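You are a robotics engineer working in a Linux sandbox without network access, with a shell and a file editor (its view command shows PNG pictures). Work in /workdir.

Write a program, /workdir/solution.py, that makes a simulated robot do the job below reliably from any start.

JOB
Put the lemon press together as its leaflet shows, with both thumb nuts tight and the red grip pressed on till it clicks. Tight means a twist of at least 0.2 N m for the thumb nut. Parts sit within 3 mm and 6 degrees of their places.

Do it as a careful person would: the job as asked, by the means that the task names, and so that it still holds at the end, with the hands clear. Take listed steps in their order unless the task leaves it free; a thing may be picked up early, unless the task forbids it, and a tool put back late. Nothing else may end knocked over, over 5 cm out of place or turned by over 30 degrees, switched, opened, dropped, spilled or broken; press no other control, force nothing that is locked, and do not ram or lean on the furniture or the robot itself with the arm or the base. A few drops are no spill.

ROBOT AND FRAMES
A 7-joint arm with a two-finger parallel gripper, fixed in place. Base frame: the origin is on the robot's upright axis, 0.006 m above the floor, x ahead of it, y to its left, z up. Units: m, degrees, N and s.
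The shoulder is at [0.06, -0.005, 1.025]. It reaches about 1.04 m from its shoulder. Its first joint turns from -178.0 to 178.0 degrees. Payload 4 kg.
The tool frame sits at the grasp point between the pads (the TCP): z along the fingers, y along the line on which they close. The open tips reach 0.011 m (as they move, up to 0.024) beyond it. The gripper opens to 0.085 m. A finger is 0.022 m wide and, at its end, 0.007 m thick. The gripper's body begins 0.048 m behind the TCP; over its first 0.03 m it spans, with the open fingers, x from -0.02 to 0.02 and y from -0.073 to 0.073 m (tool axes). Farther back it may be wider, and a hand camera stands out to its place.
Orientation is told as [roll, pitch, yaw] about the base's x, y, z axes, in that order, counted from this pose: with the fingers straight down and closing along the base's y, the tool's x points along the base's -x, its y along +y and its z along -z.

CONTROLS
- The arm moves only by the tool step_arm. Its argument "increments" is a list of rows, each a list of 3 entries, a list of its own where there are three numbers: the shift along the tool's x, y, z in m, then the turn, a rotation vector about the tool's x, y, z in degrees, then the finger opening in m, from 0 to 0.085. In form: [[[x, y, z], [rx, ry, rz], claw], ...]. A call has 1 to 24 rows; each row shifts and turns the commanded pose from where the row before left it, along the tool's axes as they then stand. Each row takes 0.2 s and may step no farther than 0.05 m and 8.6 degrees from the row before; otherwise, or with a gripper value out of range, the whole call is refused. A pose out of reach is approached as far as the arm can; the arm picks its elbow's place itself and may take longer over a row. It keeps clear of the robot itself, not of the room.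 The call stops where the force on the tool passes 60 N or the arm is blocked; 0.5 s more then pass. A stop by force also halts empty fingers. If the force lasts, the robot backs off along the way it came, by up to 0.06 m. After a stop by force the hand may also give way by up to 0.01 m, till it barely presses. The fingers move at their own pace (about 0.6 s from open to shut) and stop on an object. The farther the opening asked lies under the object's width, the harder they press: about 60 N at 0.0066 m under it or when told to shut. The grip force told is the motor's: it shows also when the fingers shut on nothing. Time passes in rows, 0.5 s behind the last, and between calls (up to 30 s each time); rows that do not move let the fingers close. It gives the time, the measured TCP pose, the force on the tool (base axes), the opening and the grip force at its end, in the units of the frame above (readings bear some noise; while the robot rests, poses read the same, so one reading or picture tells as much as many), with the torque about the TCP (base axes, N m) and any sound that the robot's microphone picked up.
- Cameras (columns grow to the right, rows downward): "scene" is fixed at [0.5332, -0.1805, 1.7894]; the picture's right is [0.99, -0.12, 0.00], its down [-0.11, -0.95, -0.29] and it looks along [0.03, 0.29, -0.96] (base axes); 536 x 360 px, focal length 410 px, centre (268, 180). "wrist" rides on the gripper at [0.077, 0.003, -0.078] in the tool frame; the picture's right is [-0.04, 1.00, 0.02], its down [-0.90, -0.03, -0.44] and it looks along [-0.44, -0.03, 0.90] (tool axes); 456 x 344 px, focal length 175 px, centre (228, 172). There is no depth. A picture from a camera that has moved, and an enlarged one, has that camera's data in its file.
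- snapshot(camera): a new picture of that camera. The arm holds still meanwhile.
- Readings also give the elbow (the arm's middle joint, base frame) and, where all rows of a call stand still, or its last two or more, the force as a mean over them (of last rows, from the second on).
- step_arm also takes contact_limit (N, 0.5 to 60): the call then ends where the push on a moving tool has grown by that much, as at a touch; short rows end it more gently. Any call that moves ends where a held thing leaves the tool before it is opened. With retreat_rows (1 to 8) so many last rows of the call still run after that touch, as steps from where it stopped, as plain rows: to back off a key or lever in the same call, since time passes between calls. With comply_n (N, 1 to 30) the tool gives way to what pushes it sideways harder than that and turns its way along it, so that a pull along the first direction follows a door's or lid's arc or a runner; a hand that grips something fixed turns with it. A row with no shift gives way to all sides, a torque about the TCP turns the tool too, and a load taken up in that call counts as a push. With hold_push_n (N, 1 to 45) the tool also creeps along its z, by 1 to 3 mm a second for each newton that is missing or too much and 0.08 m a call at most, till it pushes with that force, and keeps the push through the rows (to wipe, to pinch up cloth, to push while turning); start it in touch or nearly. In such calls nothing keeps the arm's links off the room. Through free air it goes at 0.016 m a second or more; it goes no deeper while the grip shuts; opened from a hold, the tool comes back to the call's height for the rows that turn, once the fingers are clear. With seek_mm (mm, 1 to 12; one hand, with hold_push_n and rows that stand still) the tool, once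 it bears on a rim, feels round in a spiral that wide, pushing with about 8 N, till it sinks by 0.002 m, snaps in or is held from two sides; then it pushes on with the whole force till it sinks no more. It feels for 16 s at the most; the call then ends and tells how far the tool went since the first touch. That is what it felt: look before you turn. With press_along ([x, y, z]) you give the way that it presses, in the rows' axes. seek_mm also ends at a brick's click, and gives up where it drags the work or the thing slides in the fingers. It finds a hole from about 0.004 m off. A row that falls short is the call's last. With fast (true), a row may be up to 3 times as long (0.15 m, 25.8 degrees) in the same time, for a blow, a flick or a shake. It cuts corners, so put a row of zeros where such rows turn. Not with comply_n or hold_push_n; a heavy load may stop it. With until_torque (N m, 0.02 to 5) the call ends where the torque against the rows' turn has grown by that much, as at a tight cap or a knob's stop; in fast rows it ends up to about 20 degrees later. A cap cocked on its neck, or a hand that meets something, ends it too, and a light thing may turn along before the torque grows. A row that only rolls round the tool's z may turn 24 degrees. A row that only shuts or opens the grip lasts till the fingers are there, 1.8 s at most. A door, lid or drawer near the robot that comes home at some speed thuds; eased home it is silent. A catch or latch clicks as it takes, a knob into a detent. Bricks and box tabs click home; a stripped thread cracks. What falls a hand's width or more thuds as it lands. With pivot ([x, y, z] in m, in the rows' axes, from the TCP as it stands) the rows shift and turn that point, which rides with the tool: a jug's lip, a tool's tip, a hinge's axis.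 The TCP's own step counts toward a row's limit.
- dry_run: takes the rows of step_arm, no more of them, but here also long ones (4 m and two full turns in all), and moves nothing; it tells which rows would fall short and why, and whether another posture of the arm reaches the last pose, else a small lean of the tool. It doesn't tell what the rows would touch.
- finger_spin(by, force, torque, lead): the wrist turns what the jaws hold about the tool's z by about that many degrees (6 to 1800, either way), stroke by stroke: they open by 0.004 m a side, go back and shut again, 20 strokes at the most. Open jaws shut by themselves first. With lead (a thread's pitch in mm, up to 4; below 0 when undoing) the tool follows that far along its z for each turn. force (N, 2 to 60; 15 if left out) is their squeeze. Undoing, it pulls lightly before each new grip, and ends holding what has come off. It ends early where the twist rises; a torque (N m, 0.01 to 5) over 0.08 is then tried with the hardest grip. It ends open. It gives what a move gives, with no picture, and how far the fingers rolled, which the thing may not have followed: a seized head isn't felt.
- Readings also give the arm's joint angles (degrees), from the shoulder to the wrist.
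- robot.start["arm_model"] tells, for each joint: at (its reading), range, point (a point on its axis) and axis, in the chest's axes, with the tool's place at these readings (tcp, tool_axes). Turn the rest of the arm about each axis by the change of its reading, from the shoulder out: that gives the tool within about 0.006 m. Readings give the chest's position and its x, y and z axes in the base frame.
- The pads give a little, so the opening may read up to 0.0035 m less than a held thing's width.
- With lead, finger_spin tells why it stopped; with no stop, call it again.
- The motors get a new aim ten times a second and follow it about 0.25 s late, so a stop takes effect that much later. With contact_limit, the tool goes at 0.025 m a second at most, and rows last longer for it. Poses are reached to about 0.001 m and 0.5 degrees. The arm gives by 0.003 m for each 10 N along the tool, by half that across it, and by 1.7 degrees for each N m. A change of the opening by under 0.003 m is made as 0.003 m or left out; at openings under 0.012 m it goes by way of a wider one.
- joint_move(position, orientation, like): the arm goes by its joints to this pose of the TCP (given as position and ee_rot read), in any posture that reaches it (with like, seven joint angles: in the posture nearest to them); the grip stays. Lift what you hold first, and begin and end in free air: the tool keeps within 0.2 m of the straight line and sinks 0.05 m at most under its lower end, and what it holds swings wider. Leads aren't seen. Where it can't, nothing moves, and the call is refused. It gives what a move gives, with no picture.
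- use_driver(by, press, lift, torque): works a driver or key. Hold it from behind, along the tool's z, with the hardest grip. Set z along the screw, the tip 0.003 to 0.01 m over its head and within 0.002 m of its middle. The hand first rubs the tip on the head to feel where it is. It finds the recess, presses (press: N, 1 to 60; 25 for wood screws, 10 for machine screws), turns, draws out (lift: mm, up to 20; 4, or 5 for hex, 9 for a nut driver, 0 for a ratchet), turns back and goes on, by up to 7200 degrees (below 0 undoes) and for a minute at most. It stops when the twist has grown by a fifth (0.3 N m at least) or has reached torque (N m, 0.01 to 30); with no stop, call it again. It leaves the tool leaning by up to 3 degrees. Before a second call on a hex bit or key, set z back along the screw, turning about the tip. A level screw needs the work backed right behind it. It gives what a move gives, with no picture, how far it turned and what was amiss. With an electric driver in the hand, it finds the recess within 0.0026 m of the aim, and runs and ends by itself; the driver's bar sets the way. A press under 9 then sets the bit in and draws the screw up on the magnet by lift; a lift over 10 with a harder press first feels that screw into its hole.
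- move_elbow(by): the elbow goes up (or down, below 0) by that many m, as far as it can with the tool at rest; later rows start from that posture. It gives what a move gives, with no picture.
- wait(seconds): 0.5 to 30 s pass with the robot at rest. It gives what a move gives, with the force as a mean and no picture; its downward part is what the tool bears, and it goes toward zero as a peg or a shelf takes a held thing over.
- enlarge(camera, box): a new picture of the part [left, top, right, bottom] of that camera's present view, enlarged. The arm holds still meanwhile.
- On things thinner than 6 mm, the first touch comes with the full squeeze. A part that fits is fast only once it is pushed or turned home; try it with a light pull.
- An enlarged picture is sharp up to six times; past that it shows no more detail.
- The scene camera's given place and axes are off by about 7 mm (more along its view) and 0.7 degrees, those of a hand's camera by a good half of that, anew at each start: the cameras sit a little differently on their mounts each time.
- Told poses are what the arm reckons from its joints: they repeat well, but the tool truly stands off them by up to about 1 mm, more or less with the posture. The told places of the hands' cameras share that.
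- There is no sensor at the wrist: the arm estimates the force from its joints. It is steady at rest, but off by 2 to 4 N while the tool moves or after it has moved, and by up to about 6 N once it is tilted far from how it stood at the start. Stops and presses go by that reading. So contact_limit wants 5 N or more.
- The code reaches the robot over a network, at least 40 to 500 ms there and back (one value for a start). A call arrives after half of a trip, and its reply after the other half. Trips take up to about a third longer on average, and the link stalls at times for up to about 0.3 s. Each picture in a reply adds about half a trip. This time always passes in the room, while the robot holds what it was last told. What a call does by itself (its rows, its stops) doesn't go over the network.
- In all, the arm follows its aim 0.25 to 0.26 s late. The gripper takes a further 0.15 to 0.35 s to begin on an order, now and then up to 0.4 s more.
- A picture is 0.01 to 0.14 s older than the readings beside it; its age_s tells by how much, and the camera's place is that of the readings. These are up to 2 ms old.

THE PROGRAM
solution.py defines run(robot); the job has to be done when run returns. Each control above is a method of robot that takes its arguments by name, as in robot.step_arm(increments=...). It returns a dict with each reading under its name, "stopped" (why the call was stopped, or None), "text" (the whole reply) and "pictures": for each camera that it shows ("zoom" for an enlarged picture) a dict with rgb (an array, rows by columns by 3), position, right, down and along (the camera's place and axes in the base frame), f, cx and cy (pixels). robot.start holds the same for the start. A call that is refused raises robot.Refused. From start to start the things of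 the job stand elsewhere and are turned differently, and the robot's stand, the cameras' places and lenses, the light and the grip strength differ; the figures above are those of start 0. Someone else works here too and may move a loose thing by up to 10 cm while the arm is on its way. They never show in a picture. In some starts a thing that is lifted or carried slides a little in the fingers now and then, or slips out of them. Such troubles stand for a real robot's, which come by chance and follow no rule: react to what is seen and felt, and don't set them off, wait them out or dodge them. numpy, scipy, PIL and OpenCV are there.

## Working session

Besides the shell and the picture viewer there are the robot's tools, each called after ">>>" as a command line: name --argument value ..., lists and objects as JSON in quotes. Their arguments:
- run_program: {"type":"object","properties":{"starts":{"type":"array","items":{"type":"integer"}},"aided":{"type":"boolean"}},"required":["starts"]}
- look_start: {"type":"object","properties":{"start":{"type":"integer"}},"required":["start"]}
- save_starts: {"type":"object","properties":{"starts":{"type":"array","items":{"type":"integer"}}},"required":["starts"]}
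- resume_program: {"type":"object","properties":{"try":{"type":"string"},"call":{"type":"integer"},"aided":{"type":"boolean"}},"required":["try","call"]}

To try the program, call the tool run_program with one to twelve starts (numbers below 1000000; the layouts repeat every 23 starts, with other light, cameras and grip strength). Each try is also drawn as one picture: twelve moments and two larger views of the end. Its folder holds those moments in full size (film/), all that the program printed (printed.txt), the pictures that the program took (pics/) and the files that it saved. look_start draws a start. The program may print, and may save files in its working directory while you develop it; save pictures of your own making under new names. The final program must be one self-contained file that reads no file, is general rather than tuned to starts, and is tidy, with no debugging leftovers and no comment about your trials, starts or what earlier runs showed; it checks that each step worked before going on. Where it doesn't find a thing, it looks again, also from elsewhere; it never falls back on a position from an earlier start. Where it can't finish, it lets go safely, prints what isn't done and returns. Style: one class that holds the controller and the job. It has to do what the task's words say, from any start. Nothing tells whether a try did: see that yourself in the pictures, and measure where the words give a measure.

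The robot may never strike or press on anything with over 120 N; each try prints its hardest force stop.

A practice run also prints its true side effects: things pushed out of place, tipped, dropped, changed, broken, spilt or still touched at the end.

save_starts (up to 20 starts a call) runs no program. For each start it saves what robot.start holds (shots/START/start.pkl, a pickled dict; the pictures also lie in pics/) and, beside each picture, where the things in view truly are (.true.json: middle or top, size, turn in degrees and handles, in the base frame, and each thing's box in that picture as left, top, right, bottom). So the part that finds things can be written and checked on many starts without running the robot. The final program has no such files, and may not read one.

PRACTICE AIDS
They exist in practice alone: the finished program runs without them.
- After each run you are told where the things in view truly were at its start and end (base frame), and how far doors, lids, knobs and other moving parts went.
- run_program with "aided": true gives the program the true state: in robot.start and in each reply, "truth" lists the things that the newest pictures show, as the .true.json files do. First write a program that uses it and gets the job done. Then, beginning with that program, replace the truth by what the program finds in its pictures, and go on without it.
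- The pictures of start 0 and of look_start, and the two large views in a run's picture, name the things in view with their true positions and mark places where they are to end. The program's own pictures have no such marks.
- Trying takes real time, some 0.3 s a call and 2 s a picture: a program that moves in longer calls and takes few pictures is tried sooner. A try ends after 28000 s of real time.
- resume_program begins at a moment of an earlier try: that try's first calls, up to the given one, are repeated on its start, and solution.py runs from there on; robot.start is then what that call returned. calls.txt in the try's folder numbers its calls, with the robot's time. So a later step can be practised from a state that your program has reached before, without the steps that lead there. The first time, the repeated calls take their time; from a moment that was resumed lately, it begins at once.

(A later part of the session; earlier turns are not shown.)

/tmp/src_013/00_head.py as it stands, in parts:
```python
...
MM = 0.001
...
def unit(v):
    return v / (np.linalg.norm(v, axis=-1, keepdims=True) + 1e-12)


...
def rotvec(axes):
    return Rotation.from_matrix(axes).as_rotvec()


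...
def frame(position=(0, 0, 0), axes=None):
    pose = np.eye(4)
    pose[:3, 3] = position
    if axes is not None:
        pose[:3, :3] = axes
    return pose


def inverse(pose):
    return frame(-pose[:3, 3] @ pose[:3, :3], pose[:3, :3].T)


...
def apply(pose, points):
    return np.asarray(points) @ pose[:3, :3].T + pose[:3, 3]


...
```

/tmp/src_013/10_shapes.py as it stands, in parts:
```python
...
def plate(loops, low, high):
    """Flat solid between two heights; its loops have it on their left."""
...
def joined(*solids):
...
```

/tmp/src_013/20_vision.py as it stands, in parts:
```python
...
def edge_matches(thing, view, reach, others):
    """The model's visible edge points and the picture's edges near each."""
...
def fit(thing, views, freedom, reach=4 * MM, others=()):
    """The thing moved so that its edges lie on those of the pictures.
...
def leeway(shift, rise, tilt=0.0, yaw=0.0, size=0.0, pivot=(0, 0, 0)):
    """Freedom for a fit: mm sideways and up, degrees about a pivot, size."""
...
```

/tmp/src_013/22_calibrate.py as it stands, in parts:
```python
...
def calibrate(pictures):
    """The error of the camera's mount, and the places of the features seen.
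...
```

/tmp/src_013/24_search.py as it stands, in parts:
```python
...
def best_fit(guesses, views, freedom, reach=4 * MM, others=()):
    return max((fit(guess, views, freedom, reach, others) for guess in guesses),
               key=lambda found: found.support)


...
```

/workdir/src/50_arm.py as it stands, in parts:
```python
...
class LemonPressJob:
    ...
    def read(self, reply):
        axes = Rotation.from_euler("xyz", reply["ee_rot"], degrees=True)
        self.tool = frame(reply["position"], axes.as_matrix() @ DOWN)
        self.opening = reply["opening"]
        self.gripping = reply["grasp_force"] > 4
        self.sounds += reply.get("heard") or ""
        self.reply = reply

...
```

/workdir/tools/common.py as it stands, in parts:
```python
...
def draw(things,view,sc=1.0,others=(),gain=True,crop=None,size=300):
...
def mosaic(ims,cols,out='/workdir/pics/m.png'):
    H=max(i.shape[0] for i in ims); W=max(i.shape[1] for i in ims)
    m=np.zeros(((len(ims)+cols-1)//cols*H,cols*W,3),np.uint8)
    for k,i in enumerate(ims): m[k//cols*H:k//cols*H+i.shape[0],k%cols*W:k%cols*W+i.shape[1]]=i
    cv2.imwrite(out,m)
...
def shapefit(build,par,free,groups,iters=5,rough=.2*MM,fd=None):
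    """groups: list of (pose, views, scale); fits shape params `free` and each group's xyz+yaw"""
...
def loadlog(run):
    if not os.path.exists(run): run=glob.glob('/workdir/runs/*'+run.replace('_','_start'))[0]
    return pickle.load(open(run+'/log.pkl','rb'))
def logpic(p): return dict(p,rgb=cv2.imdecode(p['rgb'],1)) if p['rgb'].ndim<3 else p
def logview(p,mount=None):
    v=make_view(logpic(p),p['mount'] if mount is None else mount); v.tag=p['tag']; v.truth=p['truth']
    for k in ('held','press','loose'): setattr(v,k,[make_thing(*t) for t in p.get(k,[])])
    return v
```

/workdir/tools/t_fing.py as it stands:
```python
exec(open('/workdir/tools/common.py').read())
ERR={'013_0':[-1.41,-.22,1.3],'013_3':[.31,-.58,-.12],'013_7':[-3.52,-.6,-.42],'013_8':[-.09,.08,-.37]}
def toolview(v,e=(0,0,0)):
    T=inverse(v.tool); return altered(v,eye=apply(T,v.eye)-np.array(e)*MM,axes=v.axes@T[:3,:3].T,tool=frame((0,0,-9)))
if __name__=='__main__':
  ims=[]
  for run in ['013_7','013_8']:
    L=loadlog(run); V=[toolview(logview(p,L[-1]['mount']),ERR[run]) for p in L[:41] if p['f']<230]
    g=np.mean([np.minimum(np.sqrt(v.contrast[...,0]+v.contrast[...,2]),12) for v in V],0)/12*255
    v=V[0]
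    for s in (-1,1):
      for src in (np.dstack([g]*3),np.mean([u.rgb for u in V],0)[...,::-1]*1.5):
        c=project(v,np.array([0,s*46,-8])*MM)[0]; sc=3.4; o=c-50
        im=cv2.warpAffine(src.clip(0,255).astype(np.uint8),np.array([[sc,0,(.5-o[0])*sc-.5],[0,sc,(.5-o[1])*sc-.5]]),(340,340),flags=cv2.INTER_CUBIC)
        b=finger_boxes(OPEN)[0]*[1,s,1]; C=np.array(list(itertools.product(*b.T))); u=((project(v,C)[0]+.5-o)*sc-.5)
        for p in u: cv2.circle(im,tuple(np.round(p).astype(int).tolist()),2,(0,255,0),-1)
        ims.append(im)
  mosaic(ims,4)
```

>>> run_program --starts '[7,25,27,28,29,32]' --aided true

```text
start 7: the program ran to its end; ended at 65 s after 72 calls; force stops 0; side effects: none; picture: runs/014_start7/film.png
truly, at the start (base frame, m): lemon press base middle [0.487, -0.158, 0.833], turned -48.0 degrees; steel beaker middle [0.419, -0.466, 0.781], turned -26.0 degrees; short sleeve middle [0.469, 0.018, 0.784], turned 90.0 degrees; short sleeve middle [0.294, 0.027, 0.773], turned -32.0 degrees; ring bridge middle [0.406, 0.087, 0.767], turned -162.0 degrees; pip strainer middle [0.379, -0.568, 0.768], turned 12.0 degrees; reamer cone middle [0.558, -0.498, 0.775], turned 159.0 degrees; domed plunger middle [0.646, -0.557, 0.813], turned 16.0 degrees; long sleeve middle [0.387, 0.001, 0.794], turned 145.0 degrees; long sleeve middle [0.532, -0.006, 0.794], turned -52.0 degrees; crossbar middle [0.403, 0.164, 0.768], turned -178.0 degrees; guide bush middle [0.649, -0.456, 0.767], turned 146.0 degrees; thumb nut middle [0.598, 0.064, 0.763], turned 131.0 degrees; thumb nut middle [0.595, 0.127, 0.763], turned -177.0 degrees; palm grip middle [0.452, -0.565, 0.771], turned -10.0 degrees; peg board middle [0.462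, 0.079, 0.758], turned -88.0 degrees
truly, at the end (base frame, m): lemon press base middle [0.487, -0.158, 0.833], turned -48.0 degrees; steel beaker middle [0.419, -0.466, 0.781], turned -26.0 degrees; short sleeve middle [0.469, 0.018, 0.784], turned 90.0 degrees; short sleeve middle [0.294, 0.027, 0.773], turned -32.0 degrees; ring bridge middle [0.406, 0.087, 0.767], turned -162.0 degrees; pip strainer middle [0.379, -0.568, 0.768], turned 12.0 degrees; reamer cone middle [0.558, -0.498, 0.775], turned 159.0 degrees; domed plunger middle [0.646, -0.557, 0.813], turned 16.0 degrees; long sleeve middle [0.387, 0.001, 0.794], turned 145.0 degrees; long sleeve middle [0.532, -0.006, 0.794], turned -52.0 degrees; crossbar middle [0.403, 0.164, 0.768], turned -178.0 degrees; guide bush middle [0.649, -0.456, 0.767], turned 146.0 degrees; thumb nut middle [0.598, 0.064, 0.763], turned 131.0 degrees; thumb nut middle [0.595, 0.127, 0.763], turned -177.0 degrees; palm grip middle [0.452, -0.565, 0.771], turned -10.0 degrees; draining board middle [0.487, -0.514, 0.751], turned -88.0 degrees

start 25: the program ran to its end; ended at 50 s after 72 calls; force stops 0; side effects: none; picture: runs/014_start25/film.png
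truly, at the start (base frame, m): lemon press base middle [0.586, 0.112, 0.829], turned -106.0 degrees; steel beaker middle [0.651, -0.085, 0.774], turned 61.0 degrees; short sleeve middle [0.282, 0.279, 0.777], turned -57.0 degrees; short sleeve middle [0.487, 0.31, 0.766], turned -131.0 degrees; ring bridge middle [0.292, 0.377, 0.76], turned -162.0 degrees; pip strainer middle [0.694, -0.174, 0.761], turned 131.0 degrees; reamer cone middle [0.781, -0.085, 0.767], turned 139.0 degrees; domed plunger middle [0.837, 0.011, 0.807], turned -163.0 degrees; long sleeve middle [0.387, 0.321, 0.788], turned -33.0 degrees; long sleeve middle [0.438, 0.374, 0.788], turned -136.0 degrees; crossbar middle [0.26, 0.436, 0.761], turned 23.0 degrees; guide bush middle [0.417, 0.537, 0.758], turned -127.0 degrees; thumb nut middle [0.722, 0.065, 0.757], turned -147.0 degrees; thumb nut middle [0.554, 0.442, 0.744], turned 112.0 degrees; palm grip middle [0.921, -0.144, 0.754], turned 58.0 degrees; peg board middle [0.357, 0.387, 0.75], turned -52.0 degrees
truly, at the end (base frame, m): lemon press base middle [0.586, 0.112, 0.829], turned -106.0 degrees; steel beaker middle [0.651, -0.085, 0.774], turned 61.0 degrees; short sleeve middle [0.282, 0.279, 0.777], turned -57.0 degrees; short sleeve middle [0.487, 0.31, 0.766], turned -131.0 degrees; ring bridge middle [0.292, 0.377, 0.76], turned -162.0 degrees; pip strainer middle [0.694, -0.174, 0.761], turned 131.0 degrees; reamer cone middle [0.781, -0.085, 0.767], turned 139.0 degrees; domed plunger middle [0.837, 0.011, 0.807], turned -163.0 degrees; long sleeve middle [0.387, 0.321, 0.788], turned -33.0 degrees; long sleeve middle [0.438, 0.374, 0.788], turned -136.0 degrees; crossbar middle [0.26, 0.436, 0.761], turned 23.0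 degrees; guide bush middle [0.417, 0.537, 0.758], turned -127.0 degrees; thumb nut middle [0.722, 0.065, 0.757], turned -147.0 degrees; thumb nut middle [0.554, 0.442, 0.744], turned 112.0 degrees; palm grip middle [0.921, -0.144, 0.754], turned 58.0 degrees

start 27: the program ran to its end; ended at 56 s after 72 calls; force stops 0; side effects: none; picture: runs/014_start27/film.png
truly, at the start (base frame, m): lemon press base middle [0.5, 0.227, 0.828], turned 50.0 degrees; steel beaker middle [0.58, -0.007, 0.773], turned -72.0 degrees; short sleeve middle [0.356, 0.387, 0.764], turned 80.0 degrees; short sleeve middle [0.382, 0.448, 0.776], turned -22.0 degrees; ring bridge middle [0.19, 0.48, 0.758], turned -136.0 degrees; pip strainer middle [0.676, -0.108, 0.759], turned 30.0 degrees; reamer cone middle [0.786, -0.063, 0.759], turned -47.0 degrees; domed plunger middle [0.799, 0.133, 0.805], turned -117.0 degrees; long sleeve middle [0.321, 0.403, 0.787], turned 178.0 degrees; long sleeve middle [0.288, 0.388, 0.787], turned 83.0 degrees; crossbar middle [0.165, 0.546, 0.759], turned 42.0 degrees; guide bush middle [0.373, 0.502, 0.757], turned 90.0 degrees; thumb nut middle [0.326, 0.626, 0.755], turned -121.0 degrees; thumb nut middle [0.759, 0.179, 0.755], turned 135.0 degrees; palm grip middle [0.708, 0.058, 0.762], turned 18.0 degrees; peg board middle [0.26, 0.496, 0.749], turned -56.0 degrees
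truly, at the end (base frame, m): lemon press base middle [0.5, 0.227, 0.828], turned 50.0 degrees; steel beaker middle [0.58, -0.007, 0.773], turned -72.0 degrees; short sleeve middle [0.356, 0.387, 0.764], turned 80.0 degrees; short sleeve middle [0.382, 0.448, 0.776], turned -22.0 degrees; ring bridge middle [0.19, 0.48, 0.758], turned -136.0 degrees; pip strainer middle [0.676, -0.108, 0.759], turned 30.0 degrees; reamer cone middle [0.786, -0.063, 0.759], turned -47.0 degrees; domed plunger middle [0.799, 0.133, 0.805], turned -117.0 degrees; long sleeve middle [0.321, 0.403, 0.787], turned 178.0 degrees; long sleeve middle [0.288, 0.388, 0.787], turned 83.0 degrees; crossbar middle [0.165, 0.546, 0.759], turned 42.0 degrees; guide bush middle [0.373, 0.502, 0.757], turned 90.0 degrees; thumb nut middle [0.326, 0.626, 0.755], turned -121.0 degrees; thumb nut middle [0.759, 0.179, 0.755], turned 135.0 degrees; palm grip middle [0.708, 0.058, 0.762], turned 18.0 degrees; draining board middle [0.681, 0.045, 0.741], turned -47.0 degrees

start 28: the program ran to its end; ended at 60 s after 72 calls; force stops 0; side effects: none; picture: runs/014_start28/film.png
truly, at the start (base frame, m): lemon press base middle [0.46, -0.157, 0.821], turned -18.0 degrees; steel beaker middle [0.343, -0.348, 0.767], turned 45.0 degrees; short sleeve middle [0.317, 0.097, 0.771], turned -41.0 degrees; short sleeve middle [0.379, 0.006, 0.739], turned 2.0 degrees; ring bridge middle [0.404, 0.165, 0.754], turned 168.0 degrees; pip strainer middle [0.344, -0.439, 0.754], turned -132.0 degrees; reamer cone middle [0.454, -0.379, 0.761], turned -163.0 degrees; domed plunger middle [0.578, -0.337, 0.799], turned -136.0 degrees; long sleeve middle [0.435, 0.062, 0.781],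 turned -90.0 degrees; long sleeve middle [0.504, 0.09, 0.781], turned 95.0 degrees; crossbar middle [0.41, 0.266, 0.754], turned 0.0 degrees; guide bush middle [0.648, -0.46, 0.74], turned -39.0 degrees; thumb nut middle [0.575, 0.069, 0.75], turned 48.0 degrees; thumb nut middle [0.61, 0.157, 0.75], turned 81.0 degrees; palm grip middle [0.465, -0.513, 0.757], turned -50.0 degrees; peg board middle [0.458, 0.164, 0.744], turned -92.0 degrees
truly, at the end (base frame, m): lemon press base middle [0.46, -0.157, 0.821], turned -18.0 degrees; steel beaker middle [0.343, -0.348, 0.767], turned 45.0 degrees; short sleeve middle [0.317, 0.097, 0.771], turned -41.0 degrees; short sleeve middle [0.379, 0.006, 0.739], turned 2.0 degrees; ring bridge middle [0.404, 0.165, 0.754], turned 168.0 degrees; pip strainer middle [0.344, -0.439, 0.754], turned -132.0 degrees; reamer cone middle [0.454, -0.379, 0.761], turned -163.0 degrees; domed plunger middle [0.578, -0.337, 0.799], turned -136.0 degrees; long sleeve middle [0.435, 0.062, 0.781], turned -90.0 degrees; long sleeve middle [0.504, 0.09, 0.781], turned 95.0 degrees; crossbar middle [0.41, 0.266, 0.754], turned 0.0 degrees; guide bush middle [0.648, -0.46, 0.74], turned -39.0 degrees; thumb nut middle [0.575, 0.069, 0.75], turned 48.0 degrees; thumb nut middle [0.61, 0.157, 0.75], turned 81.0 degrees; palm grip middle [0.465, -0.513, 0.757], turned -50.0 degrees; draining board middle [0.44, -0.416, 0.737], turned -94.0 degrees

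start 29: the program ran to its end; ended at 66 s after 72 calls; force stops 0; side effects: none; picture: runs/014_start29/film.png
truly, at the start (base frame, m): lemon press base middle [0.659, 0.137, 0.833], turned -170.0 degrees; steel beaker middle [0.664, -0.17, 0.776], turned -175.0 degrees; short sleeve middle [0.402, 0.49, 0.769], turned 69.0 degrees; short sleeve middle [0.461, 0.244, 0.781], turned 23.0 degrees; ring bridge middle [0.359, 0.287, 0.763], turned 41.0 degrees; pip strainer middle [0.75, -0.297, 0.763], turned 134.0 degrees; reamer cone middle [0.753, -0.096, 0.769], turned -88.0 degrees; domed plunger middle [0.951, -0.05, 0.799], turned 129.0 degrees; long sleeve middle [0.415, 0.197, 0.792], turned 112.0 degrees; long sleeve middle [0.502, 0.294, 0.792], turned -79.0 degrees; crossbar middle [0.304, 0.367, 0.764], turned -164.0 degrees; guide bush middle [0.889, 0.002, 0.749], turned -5.0 degrees; thumb nut middle [0.47, 0.412, 0.759], turned -81.0 degrees; thumb nut middle [0.558, 0.462, 0.747], turned 42.0 degrees; palm grip middle [0.801, -0.127, 0.766], turned -34.0 degrees; peg board middle [0.399, 0.32, 0.753], turned -57.0 degrees
truly, at the end (base frame, m): lemon press base middle [0.659, 0.137, 0.833], turned -170.0 degrees; steel beaker middle [0.664, -0.17, 0.776], turned -175.0 degrees; short sleeve middle [0.402, 0.49, 0.769], turned 69.0 degrees; ring bridge middle [0.359, 0.287, 0.763], turned 41.0 degrees; pip strainer middle [0.75, -0.297, 0.763], turned 134.0 degrees; reamer cone middle [0.753, -0.096, 0.769], turned -88.0 degrees; domed plunger middle [0.951, -0.05, 0.799], turned 129.0 degrees; crossbar middle [0.304, 0.367, 0.764], turned -164.0 degrees; guide bush middle [0.889, 0.002, 0.749], turned -5.0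 degrees; palm grip middle [0.801, -0.127, 0.766], turned -34.0 degrees

start 32: the program ran to its end; ended at 58 s after 72 calls; force stops 0; side effects: none; picture: runs/014_start32/film.png
truly, at the start (base frame, m): lemon press base middle [0.588, -0.118, 0.821], turned -87.0 degrees; steel beaker middle [0.385, -0.414, 0.768], turned 54.0 degrees; short sleeve middle [0.498, -0.022, 0.76], turned 39.0 degrees; short sleeve middle [0.536, 0.05, 0.771], turned -70.0 degrees; ring bridge middle [0.412, 0.129, 0.755], turned -1.0 degrees; pip strainer middle [0.6, -0.626, 0.755], turned 0.0 degrees; reamer cone middle [0.513, -0.576, 0.761], turned -162.0 degrees; domed plunger middle [0.661, -0.523, 0.799], turned 86.0 degrees; long sleeve middle [0.353, 0.058, 0.782], turned 30.0 degrees; long sleeve middle [0.471, 0.051, 0.782], turned 144.0 degrees; crossbar middle [0.399, 0.199, 0.756], turned -162.0 degrees; guide bush middle [0.597, -0.383, 0.753], turned 118.0 degrees; thumb nut middle [0.65, 0.144, 0.74], turned 124.0 degrees; thumb nut middle [0.658, 0.074, 0.74], turned -12.0 degrees; palm grip middle [0.38, -0.567, 0.758], turned -25.0 degrees; peg board middle [0.463, 0.117, 0.746], turned -84.0 degrees
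truly, at the end (base frame, m): lemon press base middle [0.588, -0.118, 0.821], turned -87.0 degrees; steel beaker middle [0.385, -0.414, 0.768], turned 54.0 degrees; short sleeve middle [0.498, -0.022, 0.76], turned 39.0 degrees; short sleeve middle [0.536, 0.05, 0.771], turned -70.0 degrees; ring bridge middle [0.412, 0.129, 0.755], turned -1.0 degrees; pip strainer middle [0.6, -0.626, 0.755], turned 0.0 degrees; reamer cone middle [0.513, -0.576, 0.761], turned -162.0 degrees; domed plunger middle [0.661, -0.523, 0.799], turned 86.0 degrees; long sleeve middle [0.471, 0.051, 0.782], turned 144.0 degrees; guide bush middle [0.597, -0.383, 0.753], turned 118.0 degrees; thumb nut middle [0.65, 0.144, 0.74], turned 124.0 degrees; thumb nut middle [0.658, 0.074, 0.74], turned -12.0 degrees; palm grip middle [0.38, -0.567, 0.758], turned -25.0 degrees; draining board middle [0.508, -0.504, 0.738], turned -89.0 degrees
```

```bash
cd /workdir && grep -h 'MISSING\|stock' runs/014_*/log.txt | grep -v 'lean 0 .* tilt [01]$' | cut -c1-120; cat > tools/t_fing3.py <<'E'
__name__='x'
exec(open('/workdir/tools/t_fing.py').read())
def pads(p):
    out=[]
    for s in (1,-1):
        for a,b,lo in ((42.5,p.a,-11),(p.a,p.b,9)):
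            out.append(plate([(np.array([[a,p.c],[b,p.c],[b,p.d],[a,p.d]])*[s,1])[::s]],lo,11))
    return joined(*out)
def wires(p):
    segs=[((11,42.5,p.c),(11,42.5,p.d),.5),((11,p.a,p.c),(11,p.a,p.d),1),((11,p.b,p.c),(11,p.b,p.d),1),((-11,42.5,p.c),(-11,42.5,p.d),1),((11,42.5,p.d),(11,p.b,p.d),1),((11,p.a,p.c),(11,p.b,p.c),1),((-11,42.5,p.c),(11,42.5,p.c),.5),((-6,42.5,p.e),(6,42.5,p.e),.5)]
    R=[]
    for s in (1,-1):
        for a,b,w in segs:
            a,b=np.array([a,b])*[1,s,1]*MM
            R+=[np.r_[a+t*(b-a),unit(b-a),1,0,0,1,0,0,w,w] for t in np.linspace(.15,.85,8)]
    R=np.array(R); return SimpleNamespace(rims=R,flanks=np.zeros((0,7)),skin=R[:,:6],hides=lambda p,e:np.zeros(len(p),bool))
G=[];names=[]
for run in sorted(glob.glob('runs/014_*')):
    L=loadlog(run); m,_=calibrate([dict(logpic(p),load=[]) for p in L[5:] if p['f']<2.3*L[0]['f']])
    V=[toolview(logview(p,m)) for p in L if p['f']>2.3*L[0]['f']]
    G.append((frame(),V,1.0)); names.append((run[-7:],(m/MM).round(1)))
pickle.dump((G,names),open('/tmp/fing.pkl','wb'))
p0=dict(a=43.8,b=48.7,c=-27,d=9.7,e=10.7); W=wires(SimpleNamespace(**p0))
G=[(best_fit([SimpleNamespace(solid=W,pose=frame(np.array(d)*2*MM),scale=1,rough=.15*MM) for d in itertools.product((-1,0,1),repeat=3)],g[1][:6],leeway(4,4)).pose,g[1],1.) for g in G]
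par,T=shapefit(wires,p0,['a','b','c','e'],G,4,fd=leeway(4,4),rough=.15*MM)
for n,t,g in zip(names,T,G):
    u=fit(t,g[1],leeway(4,4,1,1,pivot=(0,0,-.01)),1*MM)
    print(*n,(t.pose[:3,3]/MM).round(2),'%.2f'%t.support,'| 6dof',(u.pose[:3,3]/MM).round(2),(rotvec(u.pose[:3,:3])/MM).round(1),'%.2f'%u.support)
mosaic([draw([t],g[1][k]) for t,g in list(zip(T,G))[4:6] for k in (0,5,9)],3)
E
timeout 570 python3 tools/t_fing3.py
```

```text
  stock palm grip [ 924. -142.  750.] lean 51 merit 0.49 vs truth [ 2.6  1.7 -3.8] tilt 47
  stock reamer cone [786. -63. 758.] lean 15 merit 0.57 vs truth [-0.3  0.  -1. ] tilt 17
  stock short sleeve [378.   7. 740.] lean 90 merit 0.32 vs truth [-1.   0.8  0.8] tilt 90
  stock palm grip [ 801. -128.  767.] lean 55 merit 0.64 vs truth [ 0.1 -0.7  0.6] tilt 0
  stock guide bush [ 599. -383.  752.] lean 10 merit 0.44 vs truth [ 1.7  0.  -0.8] tilt 0
{'a': 43.95, 'b': 49.05, 'c': -25.94, 'e': 12.39} rms 0.10 [([-0.0002, -0.0001, -0.0007], 0.4), ([0.0003, 0.0002, -0.0018], 0.44), ([0.0005, -0.0001, -0.002], 0.45), ([0.0002, -0.0002, -0.0002], 0.38), ([0.0003, -0.0007, -0.0008], 0.42), ([0.0002, -0.0004, -0.0009], 0.45)]
start25 [-0.4  1.4  5.8 -2.3  2.3 -0.6] [-0.17 -0.09 -0.73] 0.40 | 6dof [-0.42 -0.04 -1.62] [  6.6 -32.8   3.1] 0.42
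start27 [ 3.9  1.5  5.9  3.7 -0.5 -0.1] [ 0.35  0.18 -1.79] 0.44 | 6dof [ 0.19  0.16 -1.21] [ -0.6 -16.9  -1.2] 0.47
start28 [-0.3  4.5 -4.7  2.1 -2.2  1.2] [ 0.48 -0.07 -2.03] 0.45 | 6dof [ 0.57 -0.07 -2.21] [0.1 9.4 0.8] 0.45
start29 [-1.2  1.5 -1.3  2.1  0.8  1.8] [ 0.24 -0.24 -0.2 ] 0.38 | 6dof [ 0.04 -0.06 -0.69] [  6.5 -16.3  11.4] 0.39
start32 [ 0.9 -8.7  6.3  5.3 -0.5  2.2] [ 0.32 -0.68 -0.76] 0.42 | 6dof [ 0.05 -0.78 -0.3 ] [ -3.1 -29.6  -4.8] 0.46
_start7 [  7.2 -10.8  -2.5   3.3  -0.    1.2] [ 0.25 -0.35 -0.94] 0.45 | 6dof [ 0.   -0.34 -1.62] [ -0.6 -24.8  -0.7] 0.48
```

View /workdir/pics/m.png

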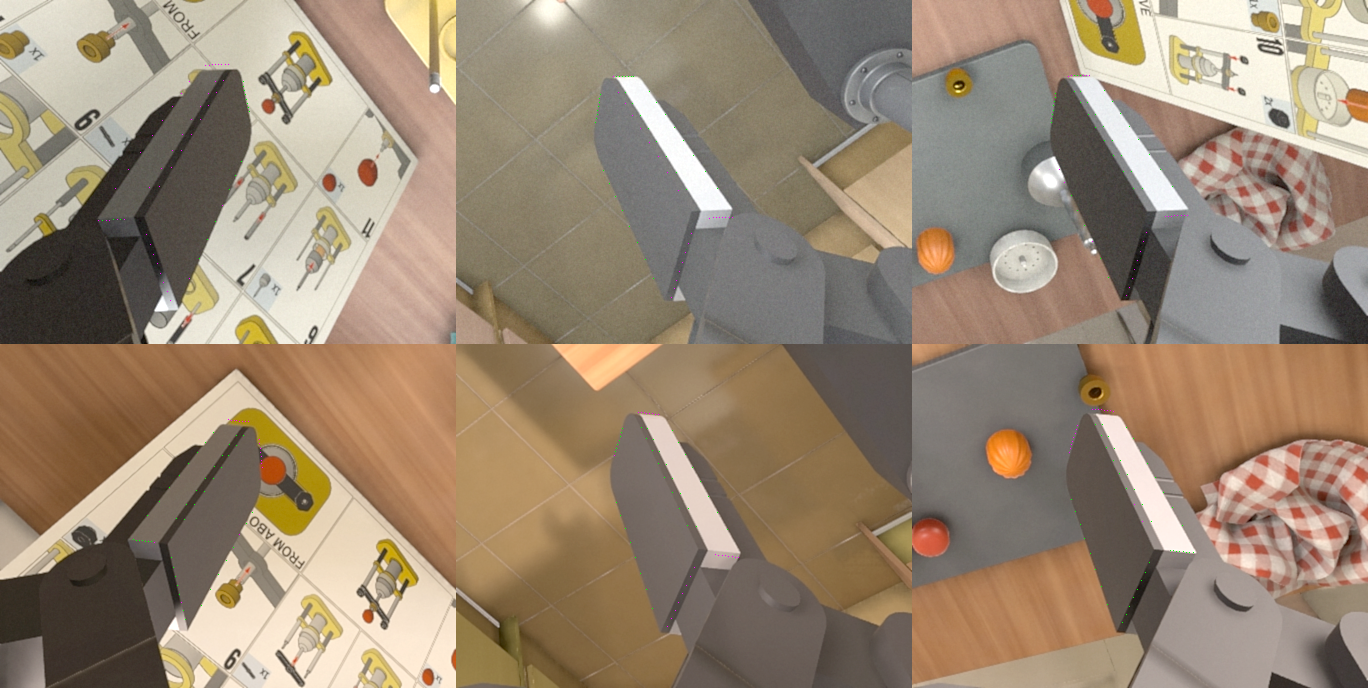

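```bash
cd /workdir && cat > /tmp/z.py <<'E'
exec(open('/workdir/tools/common.py').read())
for run in ['013_7','014_7','013_0']:
    L=loadlog(run); print(run,(L[-1]['mount']/MM).round(1),L[0]['f'],apply(inverse(L[5]['tool']),L[5]['position']))
    P=[dict(logpic(p),load=[]) for p in L[5:53] if p['f']<2.3*L[0]['f'] and 'sweep' in p['tag']]
    print(len(P),[(calibrate(q)[0]/MM).round(1) for q in (P,P[:18],P[18:])])
    print(np.array([np.r_[apply(inverse(p['tool']),p['position'])/MM,p['along']@p['tool'][:3,:3]*1e3,p['age_s']] for p in P[:12]]).round(2))
E
timeout 300 python3 /tmp/z.py
```

```text
013_7 [ -3.3 -12.3  -2.6   2.6   4.4   2.3] 190.1 [ 0.0765 -0.0043 -0.0844]
36 [array([  4. , -11.1,  -2.4,   3.1,   1.3,   1.5]), array([  8.9, -11.7,  -1. ,  10.5,   1.2,   3.6]), array([  5.8, -12.2,  -3. ,  -7.9,   1.2,   0.4])]
[[  76.5    -4.3   -84.37 -439.47  -38.27  897.5     0.12]
 [  76.51   -4.22  -84.57 -439.55  -38.46  897.37    0.1 ]
 [  76.54   -4.21  -84.67 -439.73  -38.71  897.31    0.1 ]
 [  77.42   -4.04  -84.18 -438.53  -40.17  897.81    0.12]
 [  77.35   -3.98  -84.28 -438.51  -40.31  897.81    0.13]
 [  77.35   -3.98  -84.28 -438.37  -40.29  897.83    0.1 ]
 [  77.95   -4.53  -84.15 -440.76  -39.24  896.84    0.11]
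 [  78.28   -4.52  -84.15 -441.5   -39.52  896.49    0.12]
 [  78.37   -4.55  -84.12 -441.62  -39.68  896.35    0.1 ]
 [  76.43   -4.26  -84.69 -437.51  -39.71  898.29    0.1 ]
 [  76.52   -4.36  -84.58 -437.33  -39.5   898.4     0.1 ]
 [  76.7    -4.35  -84.36 -437.34  -39.4   898.4     0.12]]
014_7 [0. 0. 0. 0. 0. 0.] 190.1 [ 0.0767 -0.0044 -0.0844]
36 [array([  7.2, -10.8,  -2.5,   3.3,  -0. ,   1.2]), array([  8.4, -13.1,  -4.9,  10.4,  -0.6,   2.8]), array([ 7.7, -7.7, -2. , -8.8, -0.4,  1. ])]
[[  76.72   -4.43  -84.42 -439.39  -37.56  897.55    0.1 ]
 [  76.59   -4.4   -84.47 -439.58  -37.45  897.49    0.12]
 [  76.57   -4.31  -84.58 -439.79  -37.62  897.32    0.12]
 [  77.2    -4.19  -84.26 -438.44  -39.62  897.94    0.13]
 [  77.07   -4.21  -84.27 -438.32  -39.46  897.95    0.1 ]
 [  77.07   -4.21  -84.27 -438.26  -39.38  897.95    0.11]
 [  76.83   -4.58  -83.7  -441.88  -38.76  896.24    0.13]
 [  77.45   -4.27  -83.29 -443.27  -38.62  895.58    0.1 ]
 [  77.57   -4.3   -83.35 -443.65  -38.92  895.45    0.12]
 [  77.2    -4.24  -84.42 -440.65  -41.16  896.79    0.11]
 [  77.98   -3.88  -84.44 -441.16  -42.    896.43    0.11]
 [  77.88   -3.89  -84.45 -441.17  -41.9   896.43    0.12]]
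013_0 [-3.8  1.3 -8.1  2.7 -1.2 -4.9] 175.0 [ 0.0769  0.0018 -0.0783]
36 [array([-4. ,  1.3, -8.4,  2.6, -1. , -5.1]), array([-0.9,  3. , -4.6,  7.7, -0. , -7.2]), array([-4.5,  2. , -7.9, -8.7, -0.6, -0.1])]
[[  76.91    1.75  -78.26 -437.95  -29.8   898.55    0.04]
 [  76.98    1.85  -78.34 -438.13  -30.15  898.38    0.04]
 [  77.1     1.91  -78.3  -438.26  -30.21  898.34    0.03]
 [  77.11    1.87  -77.96 -438.86  -30.58  898.02    0.05]
 [  76.98    1.87  -77.77 -439.42  -31.59  897.76    0.04]
 [  77.08    1.97  -77.76 -439.61  -31.79  897.65    0.04]
 [  76.91    2.07  -77.99 -437.08  -30.73  898.86    0.03]
 [  78.08    2.15  -77.18 -437.48  -30.46  898.73    0.03]
 [  77.9     2.21  -77.03 -438.63  -30.28  898.24    0.02]
 [  76.86    1.92  -78.32 -437.01  -30.85  898.89    0.03]
 [  76.86    1.92  -78.32 -437.02  -30.85  898.99    0.03]
 [  76.86    1.92  -78.32 -437.02  -30.85  898.99    0.02]]
```

```bash
cd /workdir && cat > tools/t_fing4.py <<'E'
s=open('/workdir/tools/t_fing3.py').read(); exec(s[:s.index('G=[];names')])
G,names=pickle.load(open('/tmp/fing.pkl','rb'))
G=[(g[0],g[1][:8],1.) for g in G]
p0=dict(a=43.9,b=49,c=-26.7,d=7.5,e=10.7); W=wires(SimpleNamespace(**p0))
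G=[(best_fit([SimpleNamespace(solid=W,pose=frame(np.array([d[0],0,d[1]])*1.5*MM),scale=1,rough=.15*MM) for d in itertools.product((-1,0,1),repeat=2)],g[1][:6],leeway(4,4)).pose,g[1],1.) for g in G]
par,T=shapefit(wires,p0,['a','b','d','e'],G,4,fd=leeway(4,4),rough=.15*MM)
for n,t,g in zip(names,T,G):
    u=fit(t,g[1],leeway(4,4,1,1,pivot=(0,0,-.01)),1*MM)
    print(*n,(t.pose[:3,3]/MM).round(2),'%.2f'%t.support,'| 6dof',(u.pose[:3,3]/MM).round(2),(rotvec(u.pose[:3,:3])/MM).round(1),'%.2f'%u.support)
    R=[]
    for v in g[1][2:4]:
        m=edge_matches(t,v,1*MM,()); k=(m.quality*np.exp(-.5*(m.offset/.6/MM)**2)).argmax(1); o=m.offset[np.arange(len(k)),k]
        if len(o)==64: R.append(np.median(o.reshape(8,8),1)/MM)
    print('    ',np.round(R,1).tolist())
mosaic([draw([t],g[1][k]) for t,g in list(zip(T,G))[4:6] for k in (0,5,7)],3)
E
timeout 570 python3 tools/t_fing4.py
```

```text
{'a': 43.95, 'b': 49.06, 'd': 7.45, 'e': 10.62} rms 0.10 [([-0.0004, -0.0002, 0.0001], 0.39), ([0.0005, 0.0003, 0.0005], 0.55), ([0.0006, 0.0, 0.0005], 0.5), ([-0.0001, -0.0004, 0.0012], 0.47), ([0.0004, -0.0007, 0.0013], 0.56), ([0.0004, -0.0004, -0.0002], 0.55)]
start25 [-0.4  1.4  5.8 -2.3  2.3 -0.6] [-0.37 -0.22  0.12] 0.39 | 6dof [-0.31 -0.24  0.14] [ 1.3 -2.5 -2.9] 0.43
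     [[0.1, 0.2, 0.1, 0.1, 0.1, 0.0, 0.2, 0.1], [-0.0, -0.1, -0.1, -0.1, 0.0, -0.0, -0.0, 0.0]]
start27 [ 3.9  1.5  5.9  3.7 -0.5 -0.1] [0.47 0.26 0.49] 0.55 | 6dof [0.45 0.24 0.48] [ 0.5 -2.6 -1.1] 0.56
     [[-0.1, 0.0, -0.0, -0.0, -0.1, 0.0, -0.1, -0.1], [-0.1, -0.1, -0.1, -0.3, -0.0, -0.2, -0.2, -0.2]]
start28 [-0.3  4.5 -4.7  2.1 -2.2  1.2] [0.59 0.02 0.54] 0.50 | 6dof [0.55 0.04 0.5 ] [-2.8 -5.   0.5] 0.52
     [[-0.1, -0.0, -0.0, 0.0, -0.3, -0.1, -0.2, -0.1], [0.1, 0.0, 0.0, 0.0, -0.0, 0.0, 0.2, 0.2]]
start29 [-1.2  1.5 -1.3  2.1  0.8  1.8] [-0.11 -0.38  1.21] 0.47 | 6dof [-0.11 -0.39  1.29] [-2.1  2.5 -1.1] 0.47
     [[0.1, 0.2, 0.2, 0.2, -0.7, 0.2, -0.5, -0.4], [-0.4, -0.4, -0.4, -0.2, 0.2, 0.4, 0.2, -0.0]]
start32 [ 0.9 -8.7  6.3  5.3 -0.5  2.2] [ 0.4  -0.7   1.26] 0.56 | 6dof [ 0.4  -0.76  1.23] [ 0.1 -0.2 -2.4] 0.58
     [[-0.1, -0.0, -0.0, 0.0, -0.2, -0.3, -0.4, -0.2], [-0.2, -0.2, -0.2, -0.1, 0.2, 0.5, 0.2, 0.1]]
_start7 [  7.2 -10.8  -2.5   3.3  -0.    1.2] [ 0.44 -0.36 -0.18] 0.55 | 6dof [ 0.46 -0.36 -0.18] [2.6 0.3 0.9] 0.56
     [[0.1, 0.2, 0.2, 0.2, -0.0, 0.1, 0.3, 0.3], [-0.2, -0.2, -0.2, -0.1, 0.1, 0.0, -0.2, -0.0]]
```

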